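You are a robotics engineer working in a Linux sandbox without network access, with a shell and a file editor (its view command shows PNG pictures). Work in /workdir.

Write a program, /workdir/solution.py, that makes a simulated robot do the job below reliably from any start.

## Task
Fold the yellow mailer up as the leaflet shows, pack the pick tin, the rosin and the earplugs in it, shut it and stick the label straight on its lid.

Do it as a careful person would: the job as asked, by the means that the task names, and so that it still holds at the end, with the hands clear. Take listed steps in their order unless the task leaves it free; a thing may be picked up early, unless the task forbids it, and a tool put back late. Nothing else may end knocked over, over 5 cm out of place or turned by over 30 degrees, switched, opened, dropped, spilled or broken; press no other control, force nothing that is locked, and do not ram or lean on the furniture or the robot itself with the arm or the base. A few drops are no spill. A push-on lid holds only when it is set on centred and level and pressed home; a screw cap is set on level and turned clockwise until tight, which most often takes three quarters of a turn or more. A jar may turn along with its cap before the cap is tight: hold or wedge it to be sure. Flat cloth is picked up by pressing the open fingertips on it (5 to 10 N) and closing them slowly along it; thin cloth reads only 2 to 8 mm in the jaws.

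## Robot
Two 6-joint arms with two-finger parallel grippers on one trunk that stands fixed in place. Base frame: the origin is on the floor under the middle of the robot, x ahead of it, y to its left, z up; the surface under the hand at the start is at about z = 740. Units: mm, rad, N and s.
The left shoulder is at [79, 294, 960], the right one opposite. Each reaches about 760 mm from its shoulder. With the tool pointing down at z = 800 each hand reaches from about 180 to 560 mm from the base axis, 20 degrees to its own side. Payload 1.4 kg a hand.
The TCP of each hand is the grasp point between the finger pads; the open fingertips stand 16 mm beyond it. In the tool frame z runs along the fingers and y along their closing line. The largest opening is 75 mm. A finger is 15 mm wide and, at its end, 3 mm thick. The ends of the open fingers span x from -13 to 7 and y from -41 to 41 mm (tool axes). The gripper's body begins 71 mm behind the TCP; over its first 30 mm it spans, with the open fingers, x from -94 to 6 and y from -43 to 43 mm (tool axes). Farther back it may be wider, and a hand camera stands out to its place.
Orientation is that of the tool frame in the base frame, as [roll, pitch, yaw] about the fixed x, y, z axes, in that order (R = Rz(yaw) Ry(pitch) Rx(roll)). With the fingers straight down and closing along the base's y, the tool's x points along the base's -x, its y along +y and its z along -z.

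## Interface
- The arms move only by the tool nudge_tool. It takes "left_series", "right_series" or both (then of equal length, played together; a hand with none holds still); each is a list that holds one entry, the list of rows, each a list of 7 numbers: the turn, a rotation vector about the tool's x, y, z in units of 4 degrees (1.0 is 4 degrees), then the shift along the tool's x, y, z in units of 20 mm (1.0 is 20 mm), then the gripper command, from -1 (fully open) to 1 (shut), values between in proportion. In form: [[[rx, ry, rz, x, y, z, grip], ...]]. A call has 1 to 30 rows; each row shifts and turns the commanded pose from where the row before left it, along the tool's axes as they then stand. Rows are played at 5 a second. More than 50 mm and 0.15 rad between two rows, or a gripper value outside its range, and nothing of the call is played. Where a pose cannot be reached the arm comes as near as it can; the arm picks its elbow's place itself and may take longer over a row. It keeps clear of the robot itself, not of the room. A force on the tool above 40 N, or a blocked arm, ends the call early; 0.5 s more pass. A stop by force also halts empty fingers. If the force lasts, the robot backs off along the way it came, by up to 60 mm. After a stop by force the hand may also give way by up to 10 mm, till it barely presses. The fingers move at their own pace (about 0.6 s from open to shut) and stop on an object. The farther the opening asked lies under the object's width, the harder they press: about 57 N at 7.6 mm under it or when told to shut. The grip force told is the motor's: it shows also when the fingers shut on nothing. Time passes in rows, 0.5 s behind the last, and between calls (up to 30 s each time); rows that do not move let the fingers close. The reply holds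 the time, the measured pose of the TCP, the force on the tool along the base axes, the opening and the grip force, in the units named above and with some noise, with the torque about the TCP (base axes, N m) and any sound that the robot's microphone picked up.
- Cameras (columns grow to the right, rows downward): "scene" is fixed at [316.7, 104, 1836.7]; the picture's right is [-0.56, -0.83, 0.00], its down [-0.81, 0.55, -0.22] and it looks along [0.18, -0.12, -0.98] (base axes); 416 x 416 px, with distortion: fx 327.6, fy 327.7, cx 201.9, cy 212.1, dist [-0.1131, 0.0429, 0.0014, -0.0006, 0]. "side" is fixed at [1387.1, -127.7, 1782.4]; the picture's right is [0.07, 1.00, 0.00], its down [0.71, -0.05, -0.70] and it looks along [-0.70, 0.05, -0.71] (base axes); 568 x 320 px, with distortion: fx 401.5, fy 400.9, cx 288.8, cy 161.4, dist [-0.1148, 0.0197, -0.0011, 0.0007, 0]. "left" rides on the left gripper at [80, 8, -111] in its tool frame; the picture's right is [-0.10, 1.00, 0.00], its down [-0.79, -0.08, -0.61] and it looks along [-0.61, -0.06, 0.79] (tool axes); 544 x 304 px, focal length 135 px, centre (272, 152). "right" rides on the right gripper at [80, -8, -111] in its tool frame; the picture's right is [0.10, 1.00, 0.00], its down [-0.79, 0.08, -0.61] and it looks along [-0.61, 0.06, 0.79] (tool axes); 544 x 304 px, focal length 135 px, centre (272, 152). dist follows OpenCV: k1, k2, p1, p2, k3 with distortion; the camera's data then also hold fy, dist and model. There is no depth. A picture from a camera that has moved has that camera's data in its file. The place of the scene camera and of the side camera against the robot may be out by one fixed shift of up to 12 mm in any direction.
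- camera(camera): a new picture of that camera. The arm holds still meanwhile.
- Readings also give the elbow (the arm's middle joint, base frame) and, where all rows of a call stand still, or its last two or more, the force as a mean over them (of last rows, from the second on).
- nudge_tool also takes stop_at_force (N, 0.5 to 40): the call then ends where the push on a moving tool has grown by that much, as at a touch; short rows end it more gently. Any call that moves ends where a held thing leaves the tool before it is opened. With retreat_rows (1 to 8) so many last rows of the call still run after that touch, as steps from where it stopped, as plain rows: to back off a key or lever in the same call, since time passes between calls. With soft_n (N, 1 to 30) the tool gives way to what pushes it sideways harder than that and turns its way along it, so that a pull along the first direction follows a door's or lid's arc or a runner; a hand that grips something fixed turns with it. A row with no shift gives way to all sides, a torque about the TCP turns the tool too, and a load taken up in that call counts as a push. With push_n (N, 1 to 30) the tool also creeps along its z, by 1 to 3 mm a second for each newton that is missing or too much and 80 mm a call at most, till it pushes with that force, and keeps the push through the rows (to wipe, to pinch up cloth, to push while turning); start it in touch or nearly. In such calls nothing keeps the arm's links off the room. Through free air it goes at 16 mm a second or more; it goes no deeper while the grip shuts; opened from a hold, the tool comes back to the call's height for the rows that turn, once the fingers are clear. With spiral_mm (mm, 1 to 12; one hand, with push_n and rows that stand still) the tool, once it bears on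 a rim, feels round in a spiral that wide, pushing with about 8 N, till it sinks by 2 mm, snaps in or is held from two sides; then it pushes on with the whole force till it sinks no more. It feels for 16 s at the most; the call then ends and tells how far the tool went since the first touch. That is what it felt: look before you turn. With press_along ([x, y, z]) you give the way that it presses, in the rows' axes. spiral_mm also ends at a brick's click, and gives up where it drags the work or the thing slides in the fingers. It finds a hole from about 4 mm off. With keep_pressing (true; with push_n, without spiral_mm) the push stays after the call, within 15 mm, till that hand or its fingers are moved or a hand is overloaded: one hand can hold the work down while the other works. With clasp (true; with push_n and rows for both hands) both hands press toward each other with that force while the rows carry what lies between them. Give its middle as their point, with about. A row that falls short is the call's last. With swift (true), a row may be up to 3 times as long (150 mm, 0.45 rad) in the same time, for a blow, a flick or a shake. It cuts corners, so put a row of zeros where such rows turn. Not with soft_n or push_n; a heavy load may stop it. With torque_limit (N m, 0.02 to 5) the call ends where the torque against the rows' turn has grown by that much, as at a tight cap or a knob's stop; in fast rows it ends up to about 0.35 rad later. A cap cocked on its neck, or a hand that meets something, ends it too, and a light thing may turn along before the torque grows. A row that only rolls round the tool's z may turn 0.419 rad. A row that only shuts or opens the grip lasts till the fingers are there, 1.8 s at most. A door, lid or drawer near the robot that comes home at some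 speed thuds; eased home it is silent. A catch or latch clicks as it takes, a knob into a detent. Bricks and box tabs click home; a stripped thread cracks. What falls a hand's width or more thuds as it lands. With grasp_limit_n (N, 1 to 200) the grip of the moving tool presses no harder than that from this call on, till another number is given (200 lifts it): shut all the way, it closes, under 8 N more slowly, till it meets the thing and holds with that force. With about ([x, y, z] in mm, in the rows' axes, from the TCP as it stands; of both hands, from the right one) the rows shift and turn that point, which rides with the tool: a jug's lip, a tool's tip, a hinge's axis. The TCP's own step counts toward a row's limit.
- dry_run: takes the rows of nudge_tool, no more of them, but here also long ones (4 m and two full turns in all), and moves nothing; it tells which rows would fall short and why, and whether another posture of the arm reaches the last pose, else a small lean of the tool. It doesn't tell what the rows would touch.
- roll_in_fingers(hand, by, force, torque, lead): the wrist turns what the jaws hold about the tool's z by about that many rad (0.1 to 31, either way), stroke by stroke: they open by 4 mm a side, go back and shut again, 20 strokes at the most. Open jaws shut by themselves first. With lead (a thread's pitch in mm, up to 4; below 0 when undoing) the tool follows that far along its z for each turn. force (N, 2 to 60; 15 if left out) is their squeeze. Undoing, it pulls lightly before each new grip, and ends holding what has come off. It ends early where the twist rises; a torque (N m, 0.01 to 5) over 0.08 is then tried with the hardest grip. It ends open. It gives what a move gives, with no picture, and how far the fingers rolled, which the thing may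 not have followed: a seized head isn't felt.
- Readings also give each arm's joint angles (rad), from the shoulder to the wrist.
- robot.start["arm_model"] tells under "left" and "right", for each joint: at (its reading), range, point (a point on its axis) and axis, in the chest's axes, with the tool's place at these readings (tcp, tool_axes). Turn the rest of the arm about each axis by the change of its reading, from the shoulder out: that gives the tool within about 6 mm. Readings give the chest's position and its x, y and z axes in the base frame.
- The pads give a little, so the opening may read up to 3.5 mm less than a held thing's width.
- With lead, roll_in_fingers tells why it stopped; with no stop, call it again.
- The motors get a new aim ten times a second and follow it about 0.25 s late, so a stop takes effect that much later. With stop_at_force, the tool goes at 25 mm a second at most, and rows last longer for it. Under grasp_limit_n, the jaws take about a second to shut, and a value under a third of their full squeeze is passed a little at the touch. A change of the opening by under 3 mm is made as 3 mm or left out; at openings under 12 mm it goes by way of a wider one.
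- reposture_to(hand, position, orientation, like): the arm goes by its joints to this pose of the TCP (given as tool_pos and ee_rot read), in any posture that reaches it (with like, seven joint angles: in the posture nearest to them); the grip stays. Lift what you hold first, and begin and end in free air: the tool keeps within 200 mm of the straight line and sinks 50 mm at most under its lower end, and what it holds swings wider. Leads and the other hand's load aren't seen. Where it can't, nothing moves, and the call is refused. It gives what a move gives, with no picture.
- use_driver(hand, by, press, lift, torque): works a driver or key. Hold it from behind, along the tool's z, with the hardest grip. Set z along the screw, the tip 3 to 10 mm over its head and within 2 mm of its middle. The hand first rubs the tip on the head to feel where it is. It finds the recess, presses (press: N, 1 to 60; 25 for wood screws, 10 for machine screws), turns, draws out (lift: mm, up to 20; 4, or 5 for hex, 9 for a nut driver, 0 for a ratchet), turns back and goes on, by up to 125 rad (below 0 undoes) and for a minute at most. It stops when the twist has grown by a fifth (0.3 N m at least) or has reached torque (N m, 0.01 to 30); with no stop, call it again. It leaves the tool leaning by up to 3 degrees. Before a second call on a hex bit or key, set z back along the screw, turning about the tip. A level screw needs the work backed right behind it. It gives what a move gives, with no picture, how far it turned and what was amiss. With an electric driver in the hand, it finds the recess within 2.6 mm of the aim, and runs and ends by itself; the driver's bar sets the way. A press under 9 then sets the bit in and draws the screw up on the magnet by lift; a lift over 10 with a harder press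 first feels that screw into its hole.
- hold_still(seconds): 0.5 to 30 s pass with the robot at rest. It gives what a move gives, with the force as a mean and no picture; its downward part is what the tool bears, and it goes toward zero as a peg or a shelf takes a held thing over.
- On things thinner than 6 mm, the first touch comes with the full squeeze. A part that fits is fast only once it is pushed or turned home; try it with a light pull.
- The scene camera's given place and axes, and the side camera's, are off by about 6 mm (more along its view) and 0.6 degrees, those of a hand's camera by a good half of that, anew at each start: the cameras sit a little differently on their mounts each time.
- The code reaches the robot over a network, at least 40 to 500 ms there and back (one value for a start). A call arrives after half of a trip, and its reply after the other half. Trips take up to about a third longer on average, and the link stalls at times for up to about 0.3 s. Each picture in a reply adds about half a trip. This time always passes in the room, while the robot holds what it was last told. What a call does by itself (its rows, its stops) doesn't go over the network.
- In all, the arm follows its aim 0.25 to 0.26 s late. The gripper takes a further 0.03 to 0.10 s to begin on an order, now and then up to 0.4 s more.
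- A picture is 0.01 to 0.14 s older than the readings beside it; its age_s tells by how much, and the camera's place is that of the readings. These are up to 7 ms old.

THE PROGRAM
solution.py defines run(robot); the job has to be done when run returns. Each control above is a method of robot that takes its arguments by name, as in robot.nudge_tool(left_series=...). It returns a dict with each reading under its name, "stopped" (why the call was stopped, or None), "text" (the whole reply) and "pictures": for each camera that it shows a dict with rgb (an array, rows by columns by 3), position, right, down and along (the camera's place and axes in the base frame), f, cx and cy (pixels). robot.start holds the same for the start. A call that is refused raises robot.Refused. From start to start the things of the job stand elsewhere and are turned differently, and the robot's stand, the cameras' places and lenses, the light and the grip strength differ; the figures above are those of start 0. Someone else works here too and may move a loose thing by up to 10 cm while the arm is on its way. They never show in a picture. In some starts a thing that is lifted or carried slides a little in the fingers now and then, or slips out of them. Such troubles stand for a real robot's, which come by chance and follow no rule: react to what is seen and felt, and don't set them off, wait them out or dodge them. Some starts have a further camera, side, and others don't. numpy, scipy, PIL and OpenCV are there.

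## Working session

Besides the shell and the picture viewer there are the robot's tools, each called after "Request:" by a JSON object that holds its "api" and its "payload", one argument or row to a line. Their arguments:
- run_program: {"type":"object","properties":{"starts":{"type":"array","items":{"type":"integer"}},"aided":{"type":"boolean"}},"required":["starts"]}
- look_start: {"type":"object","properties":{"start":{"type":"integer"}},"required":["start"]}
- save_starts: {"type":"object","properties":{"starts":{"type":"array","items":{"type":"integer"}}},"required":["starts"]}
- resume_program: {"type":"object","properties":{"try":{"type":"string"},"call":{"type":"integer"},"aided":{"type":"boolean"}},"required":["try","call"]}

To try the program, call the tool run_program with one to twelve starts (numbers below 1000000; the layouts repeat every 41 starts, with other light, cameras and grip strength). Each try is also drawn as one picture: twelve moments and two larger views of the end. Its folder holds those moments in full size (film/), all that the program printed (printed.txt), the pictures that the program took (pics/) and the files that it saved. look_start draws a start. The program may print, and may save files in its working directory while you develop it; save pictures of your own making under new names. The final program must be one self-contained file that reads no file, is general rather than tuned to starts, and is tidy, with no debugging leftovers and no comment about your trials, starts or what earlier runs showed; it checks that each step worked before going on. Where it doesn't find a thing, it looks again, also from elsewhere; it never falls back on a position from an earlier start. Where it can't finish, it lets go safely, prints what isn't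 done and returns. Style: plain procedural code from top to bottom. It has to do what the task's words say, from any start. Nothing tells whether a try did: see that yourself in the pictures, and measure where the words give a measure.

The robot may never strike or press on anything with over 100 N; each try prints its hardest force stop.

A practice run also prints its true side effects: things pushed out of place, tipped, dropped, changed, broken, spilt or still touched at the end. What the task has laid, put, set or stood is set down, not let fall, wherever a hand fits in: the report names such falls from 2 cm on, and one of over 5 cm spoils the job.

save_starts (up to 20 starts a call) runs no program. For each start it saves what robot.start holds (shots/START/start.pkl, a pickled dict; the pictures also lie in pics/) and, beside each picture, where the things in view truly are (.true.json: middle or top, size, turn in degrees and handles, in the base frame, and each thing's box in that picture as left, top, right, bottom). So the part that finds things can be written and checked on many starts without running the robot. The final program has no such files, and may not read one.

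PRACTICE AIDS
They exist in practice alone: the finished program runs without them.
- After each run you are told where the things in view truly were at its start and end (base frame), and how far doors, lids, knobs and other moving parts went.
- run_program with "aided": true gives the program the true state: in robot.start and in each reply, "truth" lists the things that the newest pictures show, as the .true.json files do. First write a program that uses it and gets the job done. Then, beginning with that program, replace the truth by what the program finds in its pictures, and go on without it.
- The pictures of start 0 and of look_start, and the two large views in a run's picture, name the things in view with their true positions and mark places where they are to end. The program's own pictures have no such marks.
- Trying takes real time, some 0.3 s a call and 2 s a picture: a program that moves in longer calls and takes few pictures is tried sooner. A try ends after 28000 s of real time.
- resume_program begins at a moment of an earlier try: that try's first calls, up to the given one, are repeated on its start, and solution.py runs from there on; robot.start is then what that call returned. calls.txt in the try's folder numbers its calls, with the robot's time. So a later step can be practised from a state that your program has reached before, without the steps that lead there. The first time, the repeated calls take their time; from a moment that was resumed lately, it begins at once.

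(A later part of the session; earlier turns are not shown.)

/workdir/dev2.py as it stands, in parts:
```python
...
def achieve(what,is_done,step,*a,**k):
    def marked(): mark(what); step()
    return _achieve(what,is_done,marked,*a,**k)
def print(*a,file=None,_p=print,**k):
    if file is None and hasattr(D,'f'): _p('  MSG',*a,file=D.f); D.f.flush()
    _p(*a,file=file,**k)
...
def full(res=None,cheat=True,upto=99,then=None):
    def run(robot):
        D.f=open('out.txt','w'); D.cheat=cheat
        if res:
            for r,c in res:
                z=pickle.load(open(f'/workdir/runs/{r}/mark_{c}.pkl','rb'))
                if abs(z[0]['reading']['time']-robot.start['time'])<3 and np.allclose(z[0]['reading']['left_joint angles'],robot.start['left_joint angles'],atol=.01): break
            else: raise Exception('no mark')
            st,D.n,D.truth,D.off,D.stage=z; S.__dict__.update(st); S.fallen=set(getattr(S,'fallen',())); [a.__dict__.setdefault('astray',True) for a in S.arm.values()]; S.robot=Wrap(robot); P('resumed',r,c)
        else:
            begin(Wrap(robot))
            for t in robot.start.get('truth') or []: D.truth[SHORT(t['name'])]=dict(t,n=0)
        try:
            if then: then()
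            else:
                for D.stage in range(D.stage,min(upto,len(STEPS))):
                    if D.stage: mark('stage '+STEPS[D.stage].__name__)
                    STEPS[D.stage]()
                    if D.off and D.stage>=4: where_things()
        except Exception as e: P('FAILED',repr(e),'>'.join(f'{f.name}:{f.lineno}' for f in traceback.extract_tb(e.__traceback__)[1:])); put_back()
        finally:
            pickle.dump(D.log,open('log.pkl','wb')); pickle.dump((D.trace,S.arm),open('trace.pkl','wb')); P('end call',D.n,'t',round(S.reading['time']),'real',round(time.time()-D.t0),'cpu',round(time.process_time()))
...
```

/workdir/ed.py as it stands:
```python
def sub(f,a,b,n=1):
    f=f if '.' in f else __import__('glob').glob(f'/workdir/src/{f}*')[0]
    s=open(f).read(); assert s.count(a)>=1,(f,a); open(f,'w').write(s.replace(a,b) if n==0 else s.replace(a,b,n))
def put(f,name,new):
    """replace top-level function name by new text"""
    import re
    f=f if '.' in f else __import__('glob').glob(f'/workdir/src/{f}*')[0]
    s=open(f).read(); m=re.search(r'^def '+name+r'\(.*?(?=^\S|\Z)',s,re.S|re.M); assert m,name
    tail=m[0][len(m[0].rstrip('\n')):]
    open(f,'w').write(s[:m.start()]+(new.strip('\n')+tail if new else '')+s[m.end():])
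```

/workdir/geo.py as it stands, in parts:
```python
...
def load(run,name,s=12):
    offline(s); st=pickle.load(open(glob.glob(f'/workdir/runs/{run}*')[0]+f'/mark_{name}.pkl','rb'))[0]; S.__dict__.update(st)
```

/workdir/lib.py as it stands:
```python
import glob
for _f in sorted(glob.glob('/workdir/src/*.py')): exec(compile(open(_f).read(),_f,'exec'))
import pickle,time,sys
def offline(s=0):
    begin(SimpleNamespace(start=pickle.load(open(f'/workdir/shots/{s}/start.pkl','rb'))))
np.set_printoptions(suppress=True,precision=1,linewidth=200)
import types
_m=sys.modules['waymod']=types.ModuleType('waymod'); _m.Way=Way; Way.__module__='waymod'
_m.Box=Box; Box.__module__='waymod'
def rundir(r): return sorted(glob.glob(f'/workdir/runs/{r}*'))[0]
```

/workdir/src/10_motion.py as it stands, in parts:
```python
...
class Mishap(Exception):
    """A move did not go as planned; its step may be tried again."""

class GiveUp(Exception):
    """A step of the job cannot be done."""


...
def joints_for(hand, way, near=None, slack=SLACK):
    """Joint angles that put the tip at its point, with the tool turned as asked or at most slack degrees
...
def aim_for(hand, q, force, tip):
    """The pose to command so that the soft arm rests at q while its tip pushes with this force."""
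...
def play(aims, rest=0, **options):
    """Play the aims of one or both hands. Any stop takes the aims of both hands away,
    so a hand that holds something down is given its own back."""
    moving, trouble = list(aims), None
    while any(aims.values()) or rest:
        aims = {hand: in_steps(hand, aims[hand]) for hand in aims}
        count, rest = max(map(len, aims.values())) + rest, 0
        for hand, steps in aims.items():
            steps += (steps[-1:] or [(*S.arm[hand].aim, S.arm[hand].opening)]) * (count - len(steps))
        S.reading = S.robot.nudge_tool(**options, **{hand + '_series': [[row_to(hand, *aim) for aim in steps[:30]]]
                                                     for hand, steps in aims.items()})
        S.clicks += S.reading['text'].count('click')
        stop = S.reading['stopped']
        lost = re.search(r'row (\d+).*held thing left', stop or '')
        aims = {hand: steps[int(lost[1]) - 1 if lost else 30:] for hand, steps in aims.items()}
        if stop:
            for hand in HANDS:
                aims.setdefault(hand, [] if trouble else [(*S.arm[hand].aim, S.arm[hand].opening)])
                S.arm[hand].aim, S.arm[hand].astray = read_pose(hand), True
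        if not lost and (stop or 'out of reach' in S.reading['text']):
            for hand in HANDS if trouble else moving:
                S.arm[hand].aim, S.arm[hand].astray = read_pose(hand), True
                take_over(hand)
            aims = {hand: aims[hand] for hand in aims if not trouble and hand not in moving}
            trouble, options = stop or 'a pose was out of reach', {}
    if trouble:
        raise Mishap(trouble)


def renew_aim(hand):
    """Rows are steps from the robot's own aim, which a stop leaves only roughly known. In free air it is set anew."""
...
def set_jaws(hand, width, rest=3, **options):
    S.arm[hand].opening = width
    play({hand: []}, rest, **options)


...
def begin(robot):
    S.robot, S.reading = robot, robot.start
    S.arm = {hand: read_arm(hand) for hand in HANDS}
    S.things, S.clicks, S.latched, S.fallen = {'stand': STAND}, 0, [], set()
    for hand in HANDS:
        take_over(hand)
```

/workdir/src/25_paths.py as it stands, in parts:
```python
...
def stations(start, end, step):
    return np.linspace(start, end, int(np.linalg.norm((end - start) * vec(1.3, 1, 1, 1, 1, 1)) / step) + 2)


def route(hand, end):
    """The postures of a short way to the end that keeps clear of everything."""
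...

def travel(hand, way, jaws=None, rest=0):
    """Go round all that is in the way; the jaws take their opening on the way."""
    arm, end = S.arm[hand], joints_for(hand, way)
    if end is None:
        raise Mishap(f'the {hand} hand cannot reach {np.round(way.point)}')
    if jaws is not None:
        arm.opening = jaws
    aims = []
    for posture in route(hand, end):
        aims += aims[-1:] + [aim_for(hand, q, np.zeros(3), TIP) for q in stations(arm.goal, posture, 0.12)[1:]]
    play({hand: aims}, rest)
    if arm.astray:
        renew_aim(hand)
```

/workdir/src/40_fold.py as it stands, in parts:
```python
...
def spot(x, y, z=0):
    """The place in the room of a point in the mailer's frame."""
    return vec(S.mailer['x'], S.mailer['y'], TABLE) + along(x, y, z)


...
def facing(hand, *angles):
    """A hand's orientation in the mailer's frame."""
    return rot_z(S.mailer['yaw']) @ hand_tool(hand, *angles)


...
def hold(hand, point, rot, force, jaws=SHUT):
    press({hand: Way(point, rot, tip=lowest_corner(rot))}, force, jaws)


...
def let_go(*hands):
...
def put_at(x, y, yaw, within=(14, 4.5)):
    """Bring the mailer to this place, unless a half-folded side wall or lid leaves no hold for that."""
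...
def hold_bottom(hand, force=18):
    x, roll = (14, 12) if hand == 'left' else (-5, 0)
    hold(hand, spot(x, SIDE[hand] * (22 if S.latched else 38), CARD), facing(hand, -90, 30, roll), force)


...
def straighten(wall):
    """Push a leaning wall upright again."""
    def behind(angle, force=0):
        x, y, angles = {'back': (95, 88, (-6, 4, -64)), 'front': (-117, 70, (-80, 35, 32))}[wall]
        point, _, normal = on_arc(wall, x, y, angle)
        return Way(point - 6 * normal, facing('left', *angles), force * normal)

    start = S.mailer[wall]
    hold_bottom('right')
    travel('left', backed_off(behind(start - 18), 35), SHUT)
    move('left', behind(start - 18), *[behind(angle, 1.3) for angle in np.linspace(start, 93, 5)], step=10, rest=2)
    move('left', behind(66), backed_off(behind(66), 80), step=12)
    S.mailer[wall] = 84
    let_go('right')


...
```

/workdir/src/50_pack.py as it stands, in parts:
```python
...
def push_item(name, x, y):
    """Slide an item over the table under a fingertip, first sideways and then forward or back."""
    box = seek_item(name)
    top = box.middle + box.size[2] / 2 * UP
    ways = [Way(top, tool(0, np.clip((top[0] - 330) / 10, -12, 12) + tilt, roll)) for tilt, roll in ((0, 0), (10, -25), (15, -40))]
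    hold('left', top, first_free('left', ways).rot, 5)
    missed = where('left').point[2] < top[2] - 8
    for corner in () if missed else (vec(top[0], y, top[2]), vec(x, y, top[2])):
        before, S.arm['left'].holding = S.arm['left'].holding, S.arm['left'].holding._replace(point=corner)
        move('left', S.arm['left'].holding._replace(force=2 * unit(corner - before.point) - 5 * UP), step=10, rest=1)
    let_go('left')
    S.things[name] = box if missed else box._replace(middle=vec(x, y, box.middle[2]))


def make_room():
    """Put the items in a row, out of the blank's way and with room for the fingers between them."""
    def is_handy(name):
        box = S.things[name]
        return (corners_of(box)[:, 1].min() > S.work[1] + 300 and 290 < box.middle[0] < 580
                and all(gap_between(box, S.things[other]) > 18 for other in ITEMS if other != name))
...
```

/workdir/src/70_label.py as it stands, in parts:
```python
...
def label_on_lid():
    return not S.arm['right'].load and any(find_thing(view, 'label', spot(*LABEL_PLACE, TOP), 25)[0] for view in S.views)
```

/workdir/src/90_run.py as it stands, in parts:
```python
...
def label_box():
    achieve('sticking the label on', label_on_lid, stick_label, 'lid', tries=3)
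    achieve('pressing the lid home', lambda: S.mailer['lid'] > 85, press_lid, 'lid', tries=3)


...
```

```bash
cd /workdir && cat > e.py <<'E'
from ed import *
sub('10','''class GiveUp(Exception):''','''class OutOfReach(Mishap):
    """The robot came only as near to a pose as it could."""


class GiveUp(Exception):''')
sub('10',"trouble, options = stop or 'a pose was out of reach', {}","trouble, options = Mishap(stop) if stop else OutOfReach('a pose was out of reach'), {}")
sub('10',"        raise Mishap(trouble)","        raise trouble")
sub('10',"""    play({hand: []}, rest, **options)""","""    with contextlib.suppress(OutOfReach):
        play({hand: []}, rest, **options)""")
put('25','travel','''
def travel(hand, way, jaws=None, rest=0):
    """Go round all that is in the way; the jaws take their opening on the way."""
    def go():
        aims = []
        for posture in route(hand, end):
            aims += aims[-1:] + [aim_for(hand, q, np.zeros(3), TIP) for q in stations(arm.goal, posture, 0.12)[1:]]
        play({hand: aims}, rest)

    arm, end = S.arm[hand], joints_for(hand, way)
    if end is None:
        raise Mishap(f'the {hand} hand cannot reach {np.round(way.point)}')
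    if jaws is not None:
        arm.opening = jaws
    try:
        go()
    except OutOfReach:
        go()
    if arm.astray:
        renew_aim(hand)
''')
sub('70',"""    let_go('left')
    for x in (0, -30):
        hold('left', spot(LABEL_PLACE[0] + x, LABEL_PLACE[1], TOP), facing('left', -75, 30), 10)
        let_go('left')
""","""    let_go('left')


def rub_label():
    for x in (30, 0, -30):
        hold('left', spot(LABEL_PLACE[0] + x, LABEL_PLACE[1], TOP), facing('left', -75, 30), 10)
        let_go('left')
    S.rubbed = True
""")
sub('90',"""    achieve('pressing the lid home'""","""    achieve('rubbing the label down', lambda: S.rubbed and label_on_lid(), rub_label, 'lid', tries=2)
    achieve('pressing the lid home'""")
sub('10',"S.latched, S.fallen = {'stand': STAND}, 0, [], set()","S.latched, S.fallen, S.rubbed = {'stand': STAND}, 0, [], set(), False")
sub('40',"""    start = S.mailer[wall]
    hold_bottom('right')""","""    if wall == 'front':
        put_at(408, S.work[1], 0, within=(12, 5))
    start = S.mailer[wall]
    hold_bottom('right')""")
sub('dev2.py',"S.__dict__.update(st); S.fallen=","S.rubbed=False; S.__dict__.update(st); S.fallen=")
E
python e.py; cat > t1.py <<'E'
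exec(open('/workdir/dev2.py').read())
for r in sorted(glob.glob('runs/08[79]*')+glob.glob('runs/090*')):
    T,S.arm=pickle.load(open(r+'/trace.pkl','rb'))
    for a,b in zip(T,T[1:]):
        for k in b['things']:
            if k in a['things'] and k in b['fresh']:
                d=np.linalg.norm(vec(*a['things'][k]['centre'])-b['things'][k]['centre'])
                if d>8 and b['things'][k]['centre'][2]<750 and 'push_item' not in b['st']: print(r[5:],b['n'],'last seen',a['things'][k]['n'],k,round(d),b['st'][-70:])
                if d>8 and k=='label' and 'stick_label' not in b['st'] : print(r[5:],b['n'],'last seen',a['things'][k]['n'],k,round(d),b['st'][-70:])
        if a['m'] and b['m'] and np.hypot(a['m']['x']-b['m']['x'],a['m']['y']-b['m']['y'])>12 and 'shift_mailer' not in b['st'] and 'put_at' not in b['st']: print(r[5:],b['n'],'mailer',round(np.hypot(a['m']['x']-b['m']['x'],a['m']['y']-b['m']['y'])),b['st'][-70:])
E
python t1.py | cut -c1-150 | head -70
```

```text
087_start1 207 mailer 12 attempt:79>raise_wall:272
087_start11 202 mailer 22 attempt:79>raise_wall:272
087_start11 259 mailer 37 attempt:79>raise_wall:272
087_start11 260 mailer 23 attempt:79>raise_wall:272
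087_start11 262 mailer 39 attempt:79>raise_wall:276
087_start14 204 mailer 19 attempt:79>raise_wall:272
087_start19 179 mailer 24 attempt:79>raise_wall:272
087_start24 253 mailer 24 attempt:79>raise_wall:272
087_start24 345 mailer 12 attempt:79>raise_wall:276
087_start26 210 mailer 18 attempt:79>raise_wall:272
087_start26 272 mailer 21 attempt:79>raise_wall:276
087_start3 209 mailer 21 attempt:79>raise_wall:272
087_start3 212 mailer 21 attempt:79>raise_wall:276
087_start30 145 mailer 13 attempt:79>raise_wall:272
087_start30 206 mailer 16 attempt:79>raise_wall:272
087_start30 209 mailer 13 attempt:79>raise_wall:276
087_start30 423 mailer 15 attempt:79>fold_side:417>latch:398
087_start30 757 last seen 756 label 9 attempt:79>press_lid:82>let_go:60>together:34
087_start38 194 mailer 20 attempt:79>raise_wall:272
087_start38 269 mailer 14 attempt:79>raise_wall:272
087_start38 765 mailer 13 attempt:79>shut_lid:93
087_start38 771 mailer 44 attempt:82>withdraw:74
087_start4 169 mailer 18 attempt:79>raise_wall:272
087_start4 760 mailer 15 attempt:79>shut_lid:92>fold_tuck:69
087_start4 773 mailer 75 observe:19>attempt:79><lambda>:19>travel:123
087_start4 798 mailer 13 attempt:79>shut_lid:92>fold_tuck:61
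087_start4 812 mailer 13 attempt:79>shut_lid:92>fold_tuck:69
087_start4 842 mailer 16 attempt:79>shut_lid:92>fold_tuck:60>pinch:249
087_start4 868 mailer 17 attempt:79>shut_lid:92>fold_tuck:61
087_start4 879 mailer 15 attempt:79>shut_lid:92>fold_tuck:69
087_start5 230 mailer 14 attempt:79>raise_wall:272
087_start5 233 mailer 14 attempt:79>raise_wall:276
087_start8 195 mailer 20 attempt:79>raise_wall:272
087_start8 752 mailer 16 attempt:79>shut_lid:92>fold_tuck:67
087_start8 777 mailer 33 attempt:79>shut_lid:92>fold_tuck:60>pinch:249
087_start8 793 mailer 33 attempt:79>shut_lid:92>fold_tuck:60>pinch:249
089_start13 177 mailer 13 attempt:79>raise_wall:272
089_start13 230 mailer 15 attempt:79>raise_wall:271>pinch:249
089_start13 232 mailer 18 attempt:79>raise_wall:272
089_start13 235 mailer 30 attempt:79>raise_wall:276
089_start15 211 mailer 21 attempt:79>raise_wall:272
089_start15 214 mailer 29 attempt:79>raise_wall:276
089_start16 202 mailer 22 attempt:79>raise_wall:272
089_start16 259 mailer 20 attempt:79>raise_wall:272
089_start16 260 mailer 12 attempt:79>raise_wall:272
089_start16 687 mailer 13 attempt:79>shut_lid:127>swing_lid:99
089_start18 153 mailer 12 attempt:79>raise_wall:272
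089_start18 213 mailer 15 attempt:79>raise_wall:272
089_start18 527 last seen 525 pick tin 83 attempt:79>pack:126>pick_up:76>travel:123
089_start19 180 mailer 25 attempt:79>raise_wall:272
089_start19 239 mailer 29 attempt:79>raise_wall:276
089_start3 224 mailer 18 attempt:79>raise_wall:272
089_start30 142 mailer 19 attempt:79>raise_wall:272
089_start30 196 mailer 18 attempt:79>raise_wall:272
089_start30 199 mailer 17 attempt:79>raise_wall:276
089_start38 174 mailer 18 attempt:79>raise_wall:272
089_start38 257 mailer 15 attempt:79>raise_wall:272
089_start38 260 mailer 13 attempt:79>raise_wall:276
089_start4 168 mailer 16 attempt:79>raise_wall:272
089_start4 714 mailer 18 attempt:79>shut_lid:125>hand_tuck_over:76
089_start4 723 mailer 24 attempt:79>shut_lid:126>fold_tuck:88
089_start4 725 mailer 22 attempt:79>shut_lid:126>fold_tuck:88
089_start4 727 mailer 17 attempt:79>shut_lid:126>fold_tuck:88
089_start4 729 mailer 12 attempt:79>shut_lid:127>swing_lid:99
089_start6 177 mailer 21 attempt:79>raise_wall:272
089_start6 238 mailer 19 attempt:79>raise_wall:272
089_start6 239 mailer 16 attempt:79>raise_wall:272
089_start6 565 last seen 564 pick tin 87 attempt:79>pack:130>carry:109
089_start6 670 mailer 35 ck:126>pick_up:69>seek_item:66>seek:56>look_down:50>look:20>travel:123
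089_start6 672 mailer 21 ck:126>pick_up:69>seek_item:66>seek:58>look_down:50>look:20>travel:123
```

```bash
cd /workdir && ls && cat dev2.py && wc -l src/*.py
```

```text
__pycache__
a.txt
b.txt
build.py
cal1.pkl
cal1.py
cal2.py
cal3.py
cam.py
chk.py
dev.py
dev2.py
devlib.py
e.py
ed.py
fake.py
fake2.py
fit0.py
fk.sh
geo.py
hv.py
kin.py
lag.py
lib.py
lidst.py
maps.py
mont.py
o.sh
o2.py
ov.py
pics
reach.py
res.py
runs
shots
show.py
sim.py
solution.py
src
st.py
start0
sy.py
t.py
t1.py
t2.py
tk.py
tkv.py
top.py
tr.py
truth.py
v
zoom.py
exec(open('/workdir/lib.py').read())
import traceback,os,copy
D=SimpleNamespace(trace=[],n=0,log=[],truth={},t0=time.time(),tag='',off=None,stage=0,cheat=True,k=0)
SHORT=lambda t:t.replace('yellow mailer ','')
class Wrap:
    def __init__(s,r): s._r=r; s.start=r.start; s.Refused=r.Refused
    def __getattr__(s,k):
        f=getattr(s._r,k)
        def g(**a):
            r=f(**a); D.n+=1
            for t in r.get('truth') or []: D.truth[SHORT(t['name'])]=dict(t,n=D.n)
            if k=='camera':
                D.log.append(dict(n=D.n,cam=a['camera'],pic=r['pictures'][a['camera']],reading={x:y for x,y in S.reading.items() if x not in('pictures','truth','text')},truth=copy.deepcopy(D.truth),arm=copy.deepcopy(S.arm),mailer=dict(getattr(S,'mailer',{})),things=dict(S.things),tag=D.tag,by=sys._getframe(2).f_code.co_name,off=D.off))
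            elif k!='dry_run':
                try: D.trace.append(dict(n=D.n,t=r['time'],st=stack(),m=true_mailer() if D.off else None,fresh=[SHORT(t['name']) for t in r.get('truth') or []],tilt=D.truth.get('yellow mailer',{}).get('tilt'),z=D.truth.get('yellow mailer',{}).get('centre',[0,0,0])[2],model=dict(getattr(S,'mailer',{})),things={x:D.truth[x] for x in (*ITEMS,'label') if x in D.truth},
                    **{h:dict(q=np.array(r[h+'_joint angles'])[JOINTS]+S.arm[h].offset,goal=S.arm[h].goal,want=S.arm[h].force,f=r.get(h+'_mean force',r[h+'_contact_force']),o=r[h+'_opening'],g=r[h+'_grip_force']) for h in HANDS}))
                except Exception as e: P('trace',repr(e))
                odd=[l[:150] for l in r['text'].split('\n') if l and not l.startswith(('left_','right_','time','chest','stops so','stopped in','left joints','right joints','truth'))]
                if odd or (r['stopped'] and 'held thing' not in r['stopped']): P('  !',D.n,stack(),(r['stopped'] or '')[:90],odd)
            return r
        return g
def stack():
    return '>'.join(f'{f.name}:{f.lineno}' for f in traceback.extract_stack() if '/src/' in f.filename and f.filename.split('/')[-1][:2] not in('10','90') and f.name not in('achieve',))
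def P(*a):
    print(*[np.round(x,1).tolist() if isinstance(x,(np.ndarray,float)) else x for x in a],file=D.f); D.f.flush()
def mark(name):
    pickle.dump(({k:v for k,v in S.__dict__.items() if k!='robot'},D.n,D.truth,D.off,D.stage),open(f'mark_{D.n}.pkl','wb')); P(f'== {D.n} t{S.reading["time"]:.0f} r{time.time()-D.t0:.0f}',name)
def tname(k):
    if k in('front','back'): return k+' wall'
    if k in('lid','tuck'): return k.replace('tuck','tuck flap')
    return k.replace('outer','outer wall').replace('inner','inner wall').replace('rim','wall top').replace('wing','lid wing')
def to_cal(p,off=None):
    c0,c1,a=off or D.off; p=vec(*p); return np.r_[c1+(rot_z(a)@np.r_[p[:2]-c0,0])[:2],p[2:]]
def true_mailer(truth=None,off=None,base=None):
    truth=truth or D.truth; m=dict(base or S.mailer)
    for k in CREASES:
        v=truth.get(tname(k),{}).get('now')
        if v is not None: m[k]=v
    t=truth['yellow mailer']; c,yaw=vec(*t['centre']),t['yaw']+90; l=truth.get('lid')
    if l and l.get('n',0)>t.get('n',0) and l['now']>60:
        a=l['axis']; yaw=np.degrees(np.arctan2(a[0],-a[1])); c=vec(*l['pivot'])-rot_z(yaw)@(59+74*cos(m['back']),0,0)
    p=to_cal(c,off); m.update(x=p[0],y=p[1],yaw=wrap(yaw+(off or D.off)[2])); return m
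AB=lambda k:''.join(w[0] for w in k.split()).upper() if ' ' in k else k
def state(m,ks=None): return f"({m['x']:.0f},{m['y']:.0f},{m['yaw']:.1f}) "+' '.join(f'{AB(k)}{m[k]:.0f}' for k in (ks or CREASES) if ks or abs(m[k])>6)
def thing_error(name,box):
    t=D.truth.get(name)
    return '' if not t else f"{name} {np.round(box.middle[:2]).tolist()} yaw {box.yaw:.0f} err {np.round(box.middle[:2]-to_cal(t['centre'])[:2],1).tolist()} {wrap(box.yaw-t['yaw']-D.off[2]-90*(name=='label'),180):.1f}"
_survey,_observe,_achieve,_seek,_put_at,_agreement,_lies=survey,observe,achieve,seek,put_at,agreement,lies_in_box
def agreement(v,m): D.q=getattr(D,'q',[])+[round(_agreement(v,m),2)]; return D.q[-1]
def lies_in_box(name):
    r=_lies(name)
    if not D.off or name not in D.truth: return r
    m=true_mailer(); p=rot_z(-m['yaw'])@(to_cal(D.truth[name]['centre'])-(m['x'],m['y'],TABLE)); t=abs(p[0])<40 and abs(p[1])<80 and p[2]<50
    if t or r: P('   in box',name,p,'tilt',D.truth[name].get('tilt'),'seen',r)
    return t if D.cheat else r
def survey():
    _survey(); t=D.truth.get('yellow mailer')
    if t: D.off=(vec(*t['centre'][:2]),pose()[:2],wrap(S.mailer['yaw']-t['yaw']-90)); P('cal',pose(),'off',D.off[1]-D.off[0],D.off[2])
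    mark('surveyed')
def observe(*ks):
    expected=dict(S.mailer); D.tag=','.join(ks); D.q=[]; r=None
    try: _observe(*ks)
    except GiveUp:
        if not(D.cheat and D.off): raise
    D.tag=''
    if D.off:
        m=true_mailer(base=expected); bad=' '.join(f'{AB(k)}{S.mailer[k]-m[k]:+.0f}' for k in m if abs(S.mailer[k]-m[k])>(2.5 if k in'xy' else 1.5 if k=='yaw' else 6))
        P('   T',state(m),'tilt%s'%D.truth['yellow mailer'].get('tilt') if D.truth['yellow mailer'].get('tilt') else '','|',*D.q,bad)
        if D.cheat: S.mailer=m
    else: P('   V',state(S.mailer),*D.q)
    return r
def seek(name,*a):
    b=_seek(name,*a)
    if D.off and (name=='label' or D.stage>0 or name not in D.__dict__): P('   saw',thing_error(name,b)); D.__dict__[name]=1
    return b
def achieve(what,is_done,step,*a,**k):
    def marked(): mark(what); step()
    return _achieve(what,is_done,marked,*a,**k)
def print(*a,file=None,_p=print,**k):
    if file is None and hasattr(D,'f'): _p('  MSG',*a,file=D.f); D.f.flush()
    _p(*a,file=file,**k)
def where_things():
    m=true_mailer(); out=[]
    for k in (*ITEMS,'label'):
        t=D.truth.get(k)
        if t: out.append(f"{k} {np.round(rot_z(-m['yaw'])@(to_cal(t['centre'])-(m['x'],m['y'],TABLE))).tolist()} yaw {wrap(t['yaw']+D.off[2]+90*(k=='label')-m['yaw'],180):.1f} tilt {t.get('tilt')}")
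    P('   '+'; '.join(out))
def full(res=None,cheat=True,upto=99,then=None):
    def run(robot):
        D.f=open('out.txt','w'); D.cheat=cheat
        if res:
            for r,c in res:
                z=pickle.load(open(f'/workdir/runs/{r}/mark_{c}.pkl','rb'))
                if abs(z[0]['reading']['time']-robot.start['time'])<3 and np.allclose(z[0]['reading']['left_joint angles'],robot.start['left_joint angles'],atol=.01): break
            else: raise Exception('no mark')
            st,D.n,D.truth,D.off,D.stage=z; S.rubbed=False; S.__dict__.update(st); S.fallen=set(getattr(S,'fallen',())); [a.__dict__.setdefault('astray',True) for a in S.arm.values()]; S.robot=Wrap(robot); P('resumed',r,c)
        else:
            begin(Wrap(robot))
            for t in robot.start.get('truth') or []: D.truth[SHORT(t['name'])]=dict(t,n=0)
        try:
            if then: then()
            else:
                for D.stage in range(D.stage,min(upto,len(STEPS))):
                    if D.stage: mark('stage '+STEPS[D.stage].__name__)
                    STEPS[D.stage]()
                    if D.off and D.stage>=4: where_things()
        except Exception as e: P('FAILED',repr(e),'>'.join(f'{f.name}:{f.lineno}' for f in traceback.extract_tb(e.__traceback__)[1:])); put_back()
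        finally:
            pickle.dump(D.log,open('log.pkl','wb')); pickle.dump((D.trace,S.arm),open('trace.pkl','wb')); P('end call',D.n,'t',round(S.reading['time']),'real',round(time.time()-D.t0),'cpu',round(time.process_time()))
    return run
def load_mark(run,call):
    st,D.n,D.truth,D.off,D.stage=pickle.load(open(rundir(run)+f'/mark_{call}.pkl','rb')); S.__dict__.update(st)
def gaps(h,q):
    c,r=balls_at(h,q); c=c[0]; o,ro=balls_at(OTHER[h],S.arm[OTHER[h]].goal); g={'arm':(cdist(c,o[0])-ro).min(1)-r,'card':card_distance(c,S.mailer)-r,'table':c[:,2]-TABLE-r}
    g.update({k:box_distance(c,b)-r for k,b in S.things.items()}); return {k:(round(v.min()),int(v.argmin()),np.round(c[v.argmin()]).tolist()) for k,v in g.items() if v.min()<30}
  371 src/10_motion.py
  411 src/20_vision.py
  131 src/25_paths.py
   52 src/30_survey.py
  111 src/35_things.py
   74 src/38_observe.py
  436 src/40_fold.py
  173 src/50_pack.py
  135 src/60_lid.py
   75 src/70_label.py
   82 src/90_run.py
 2051 total
```

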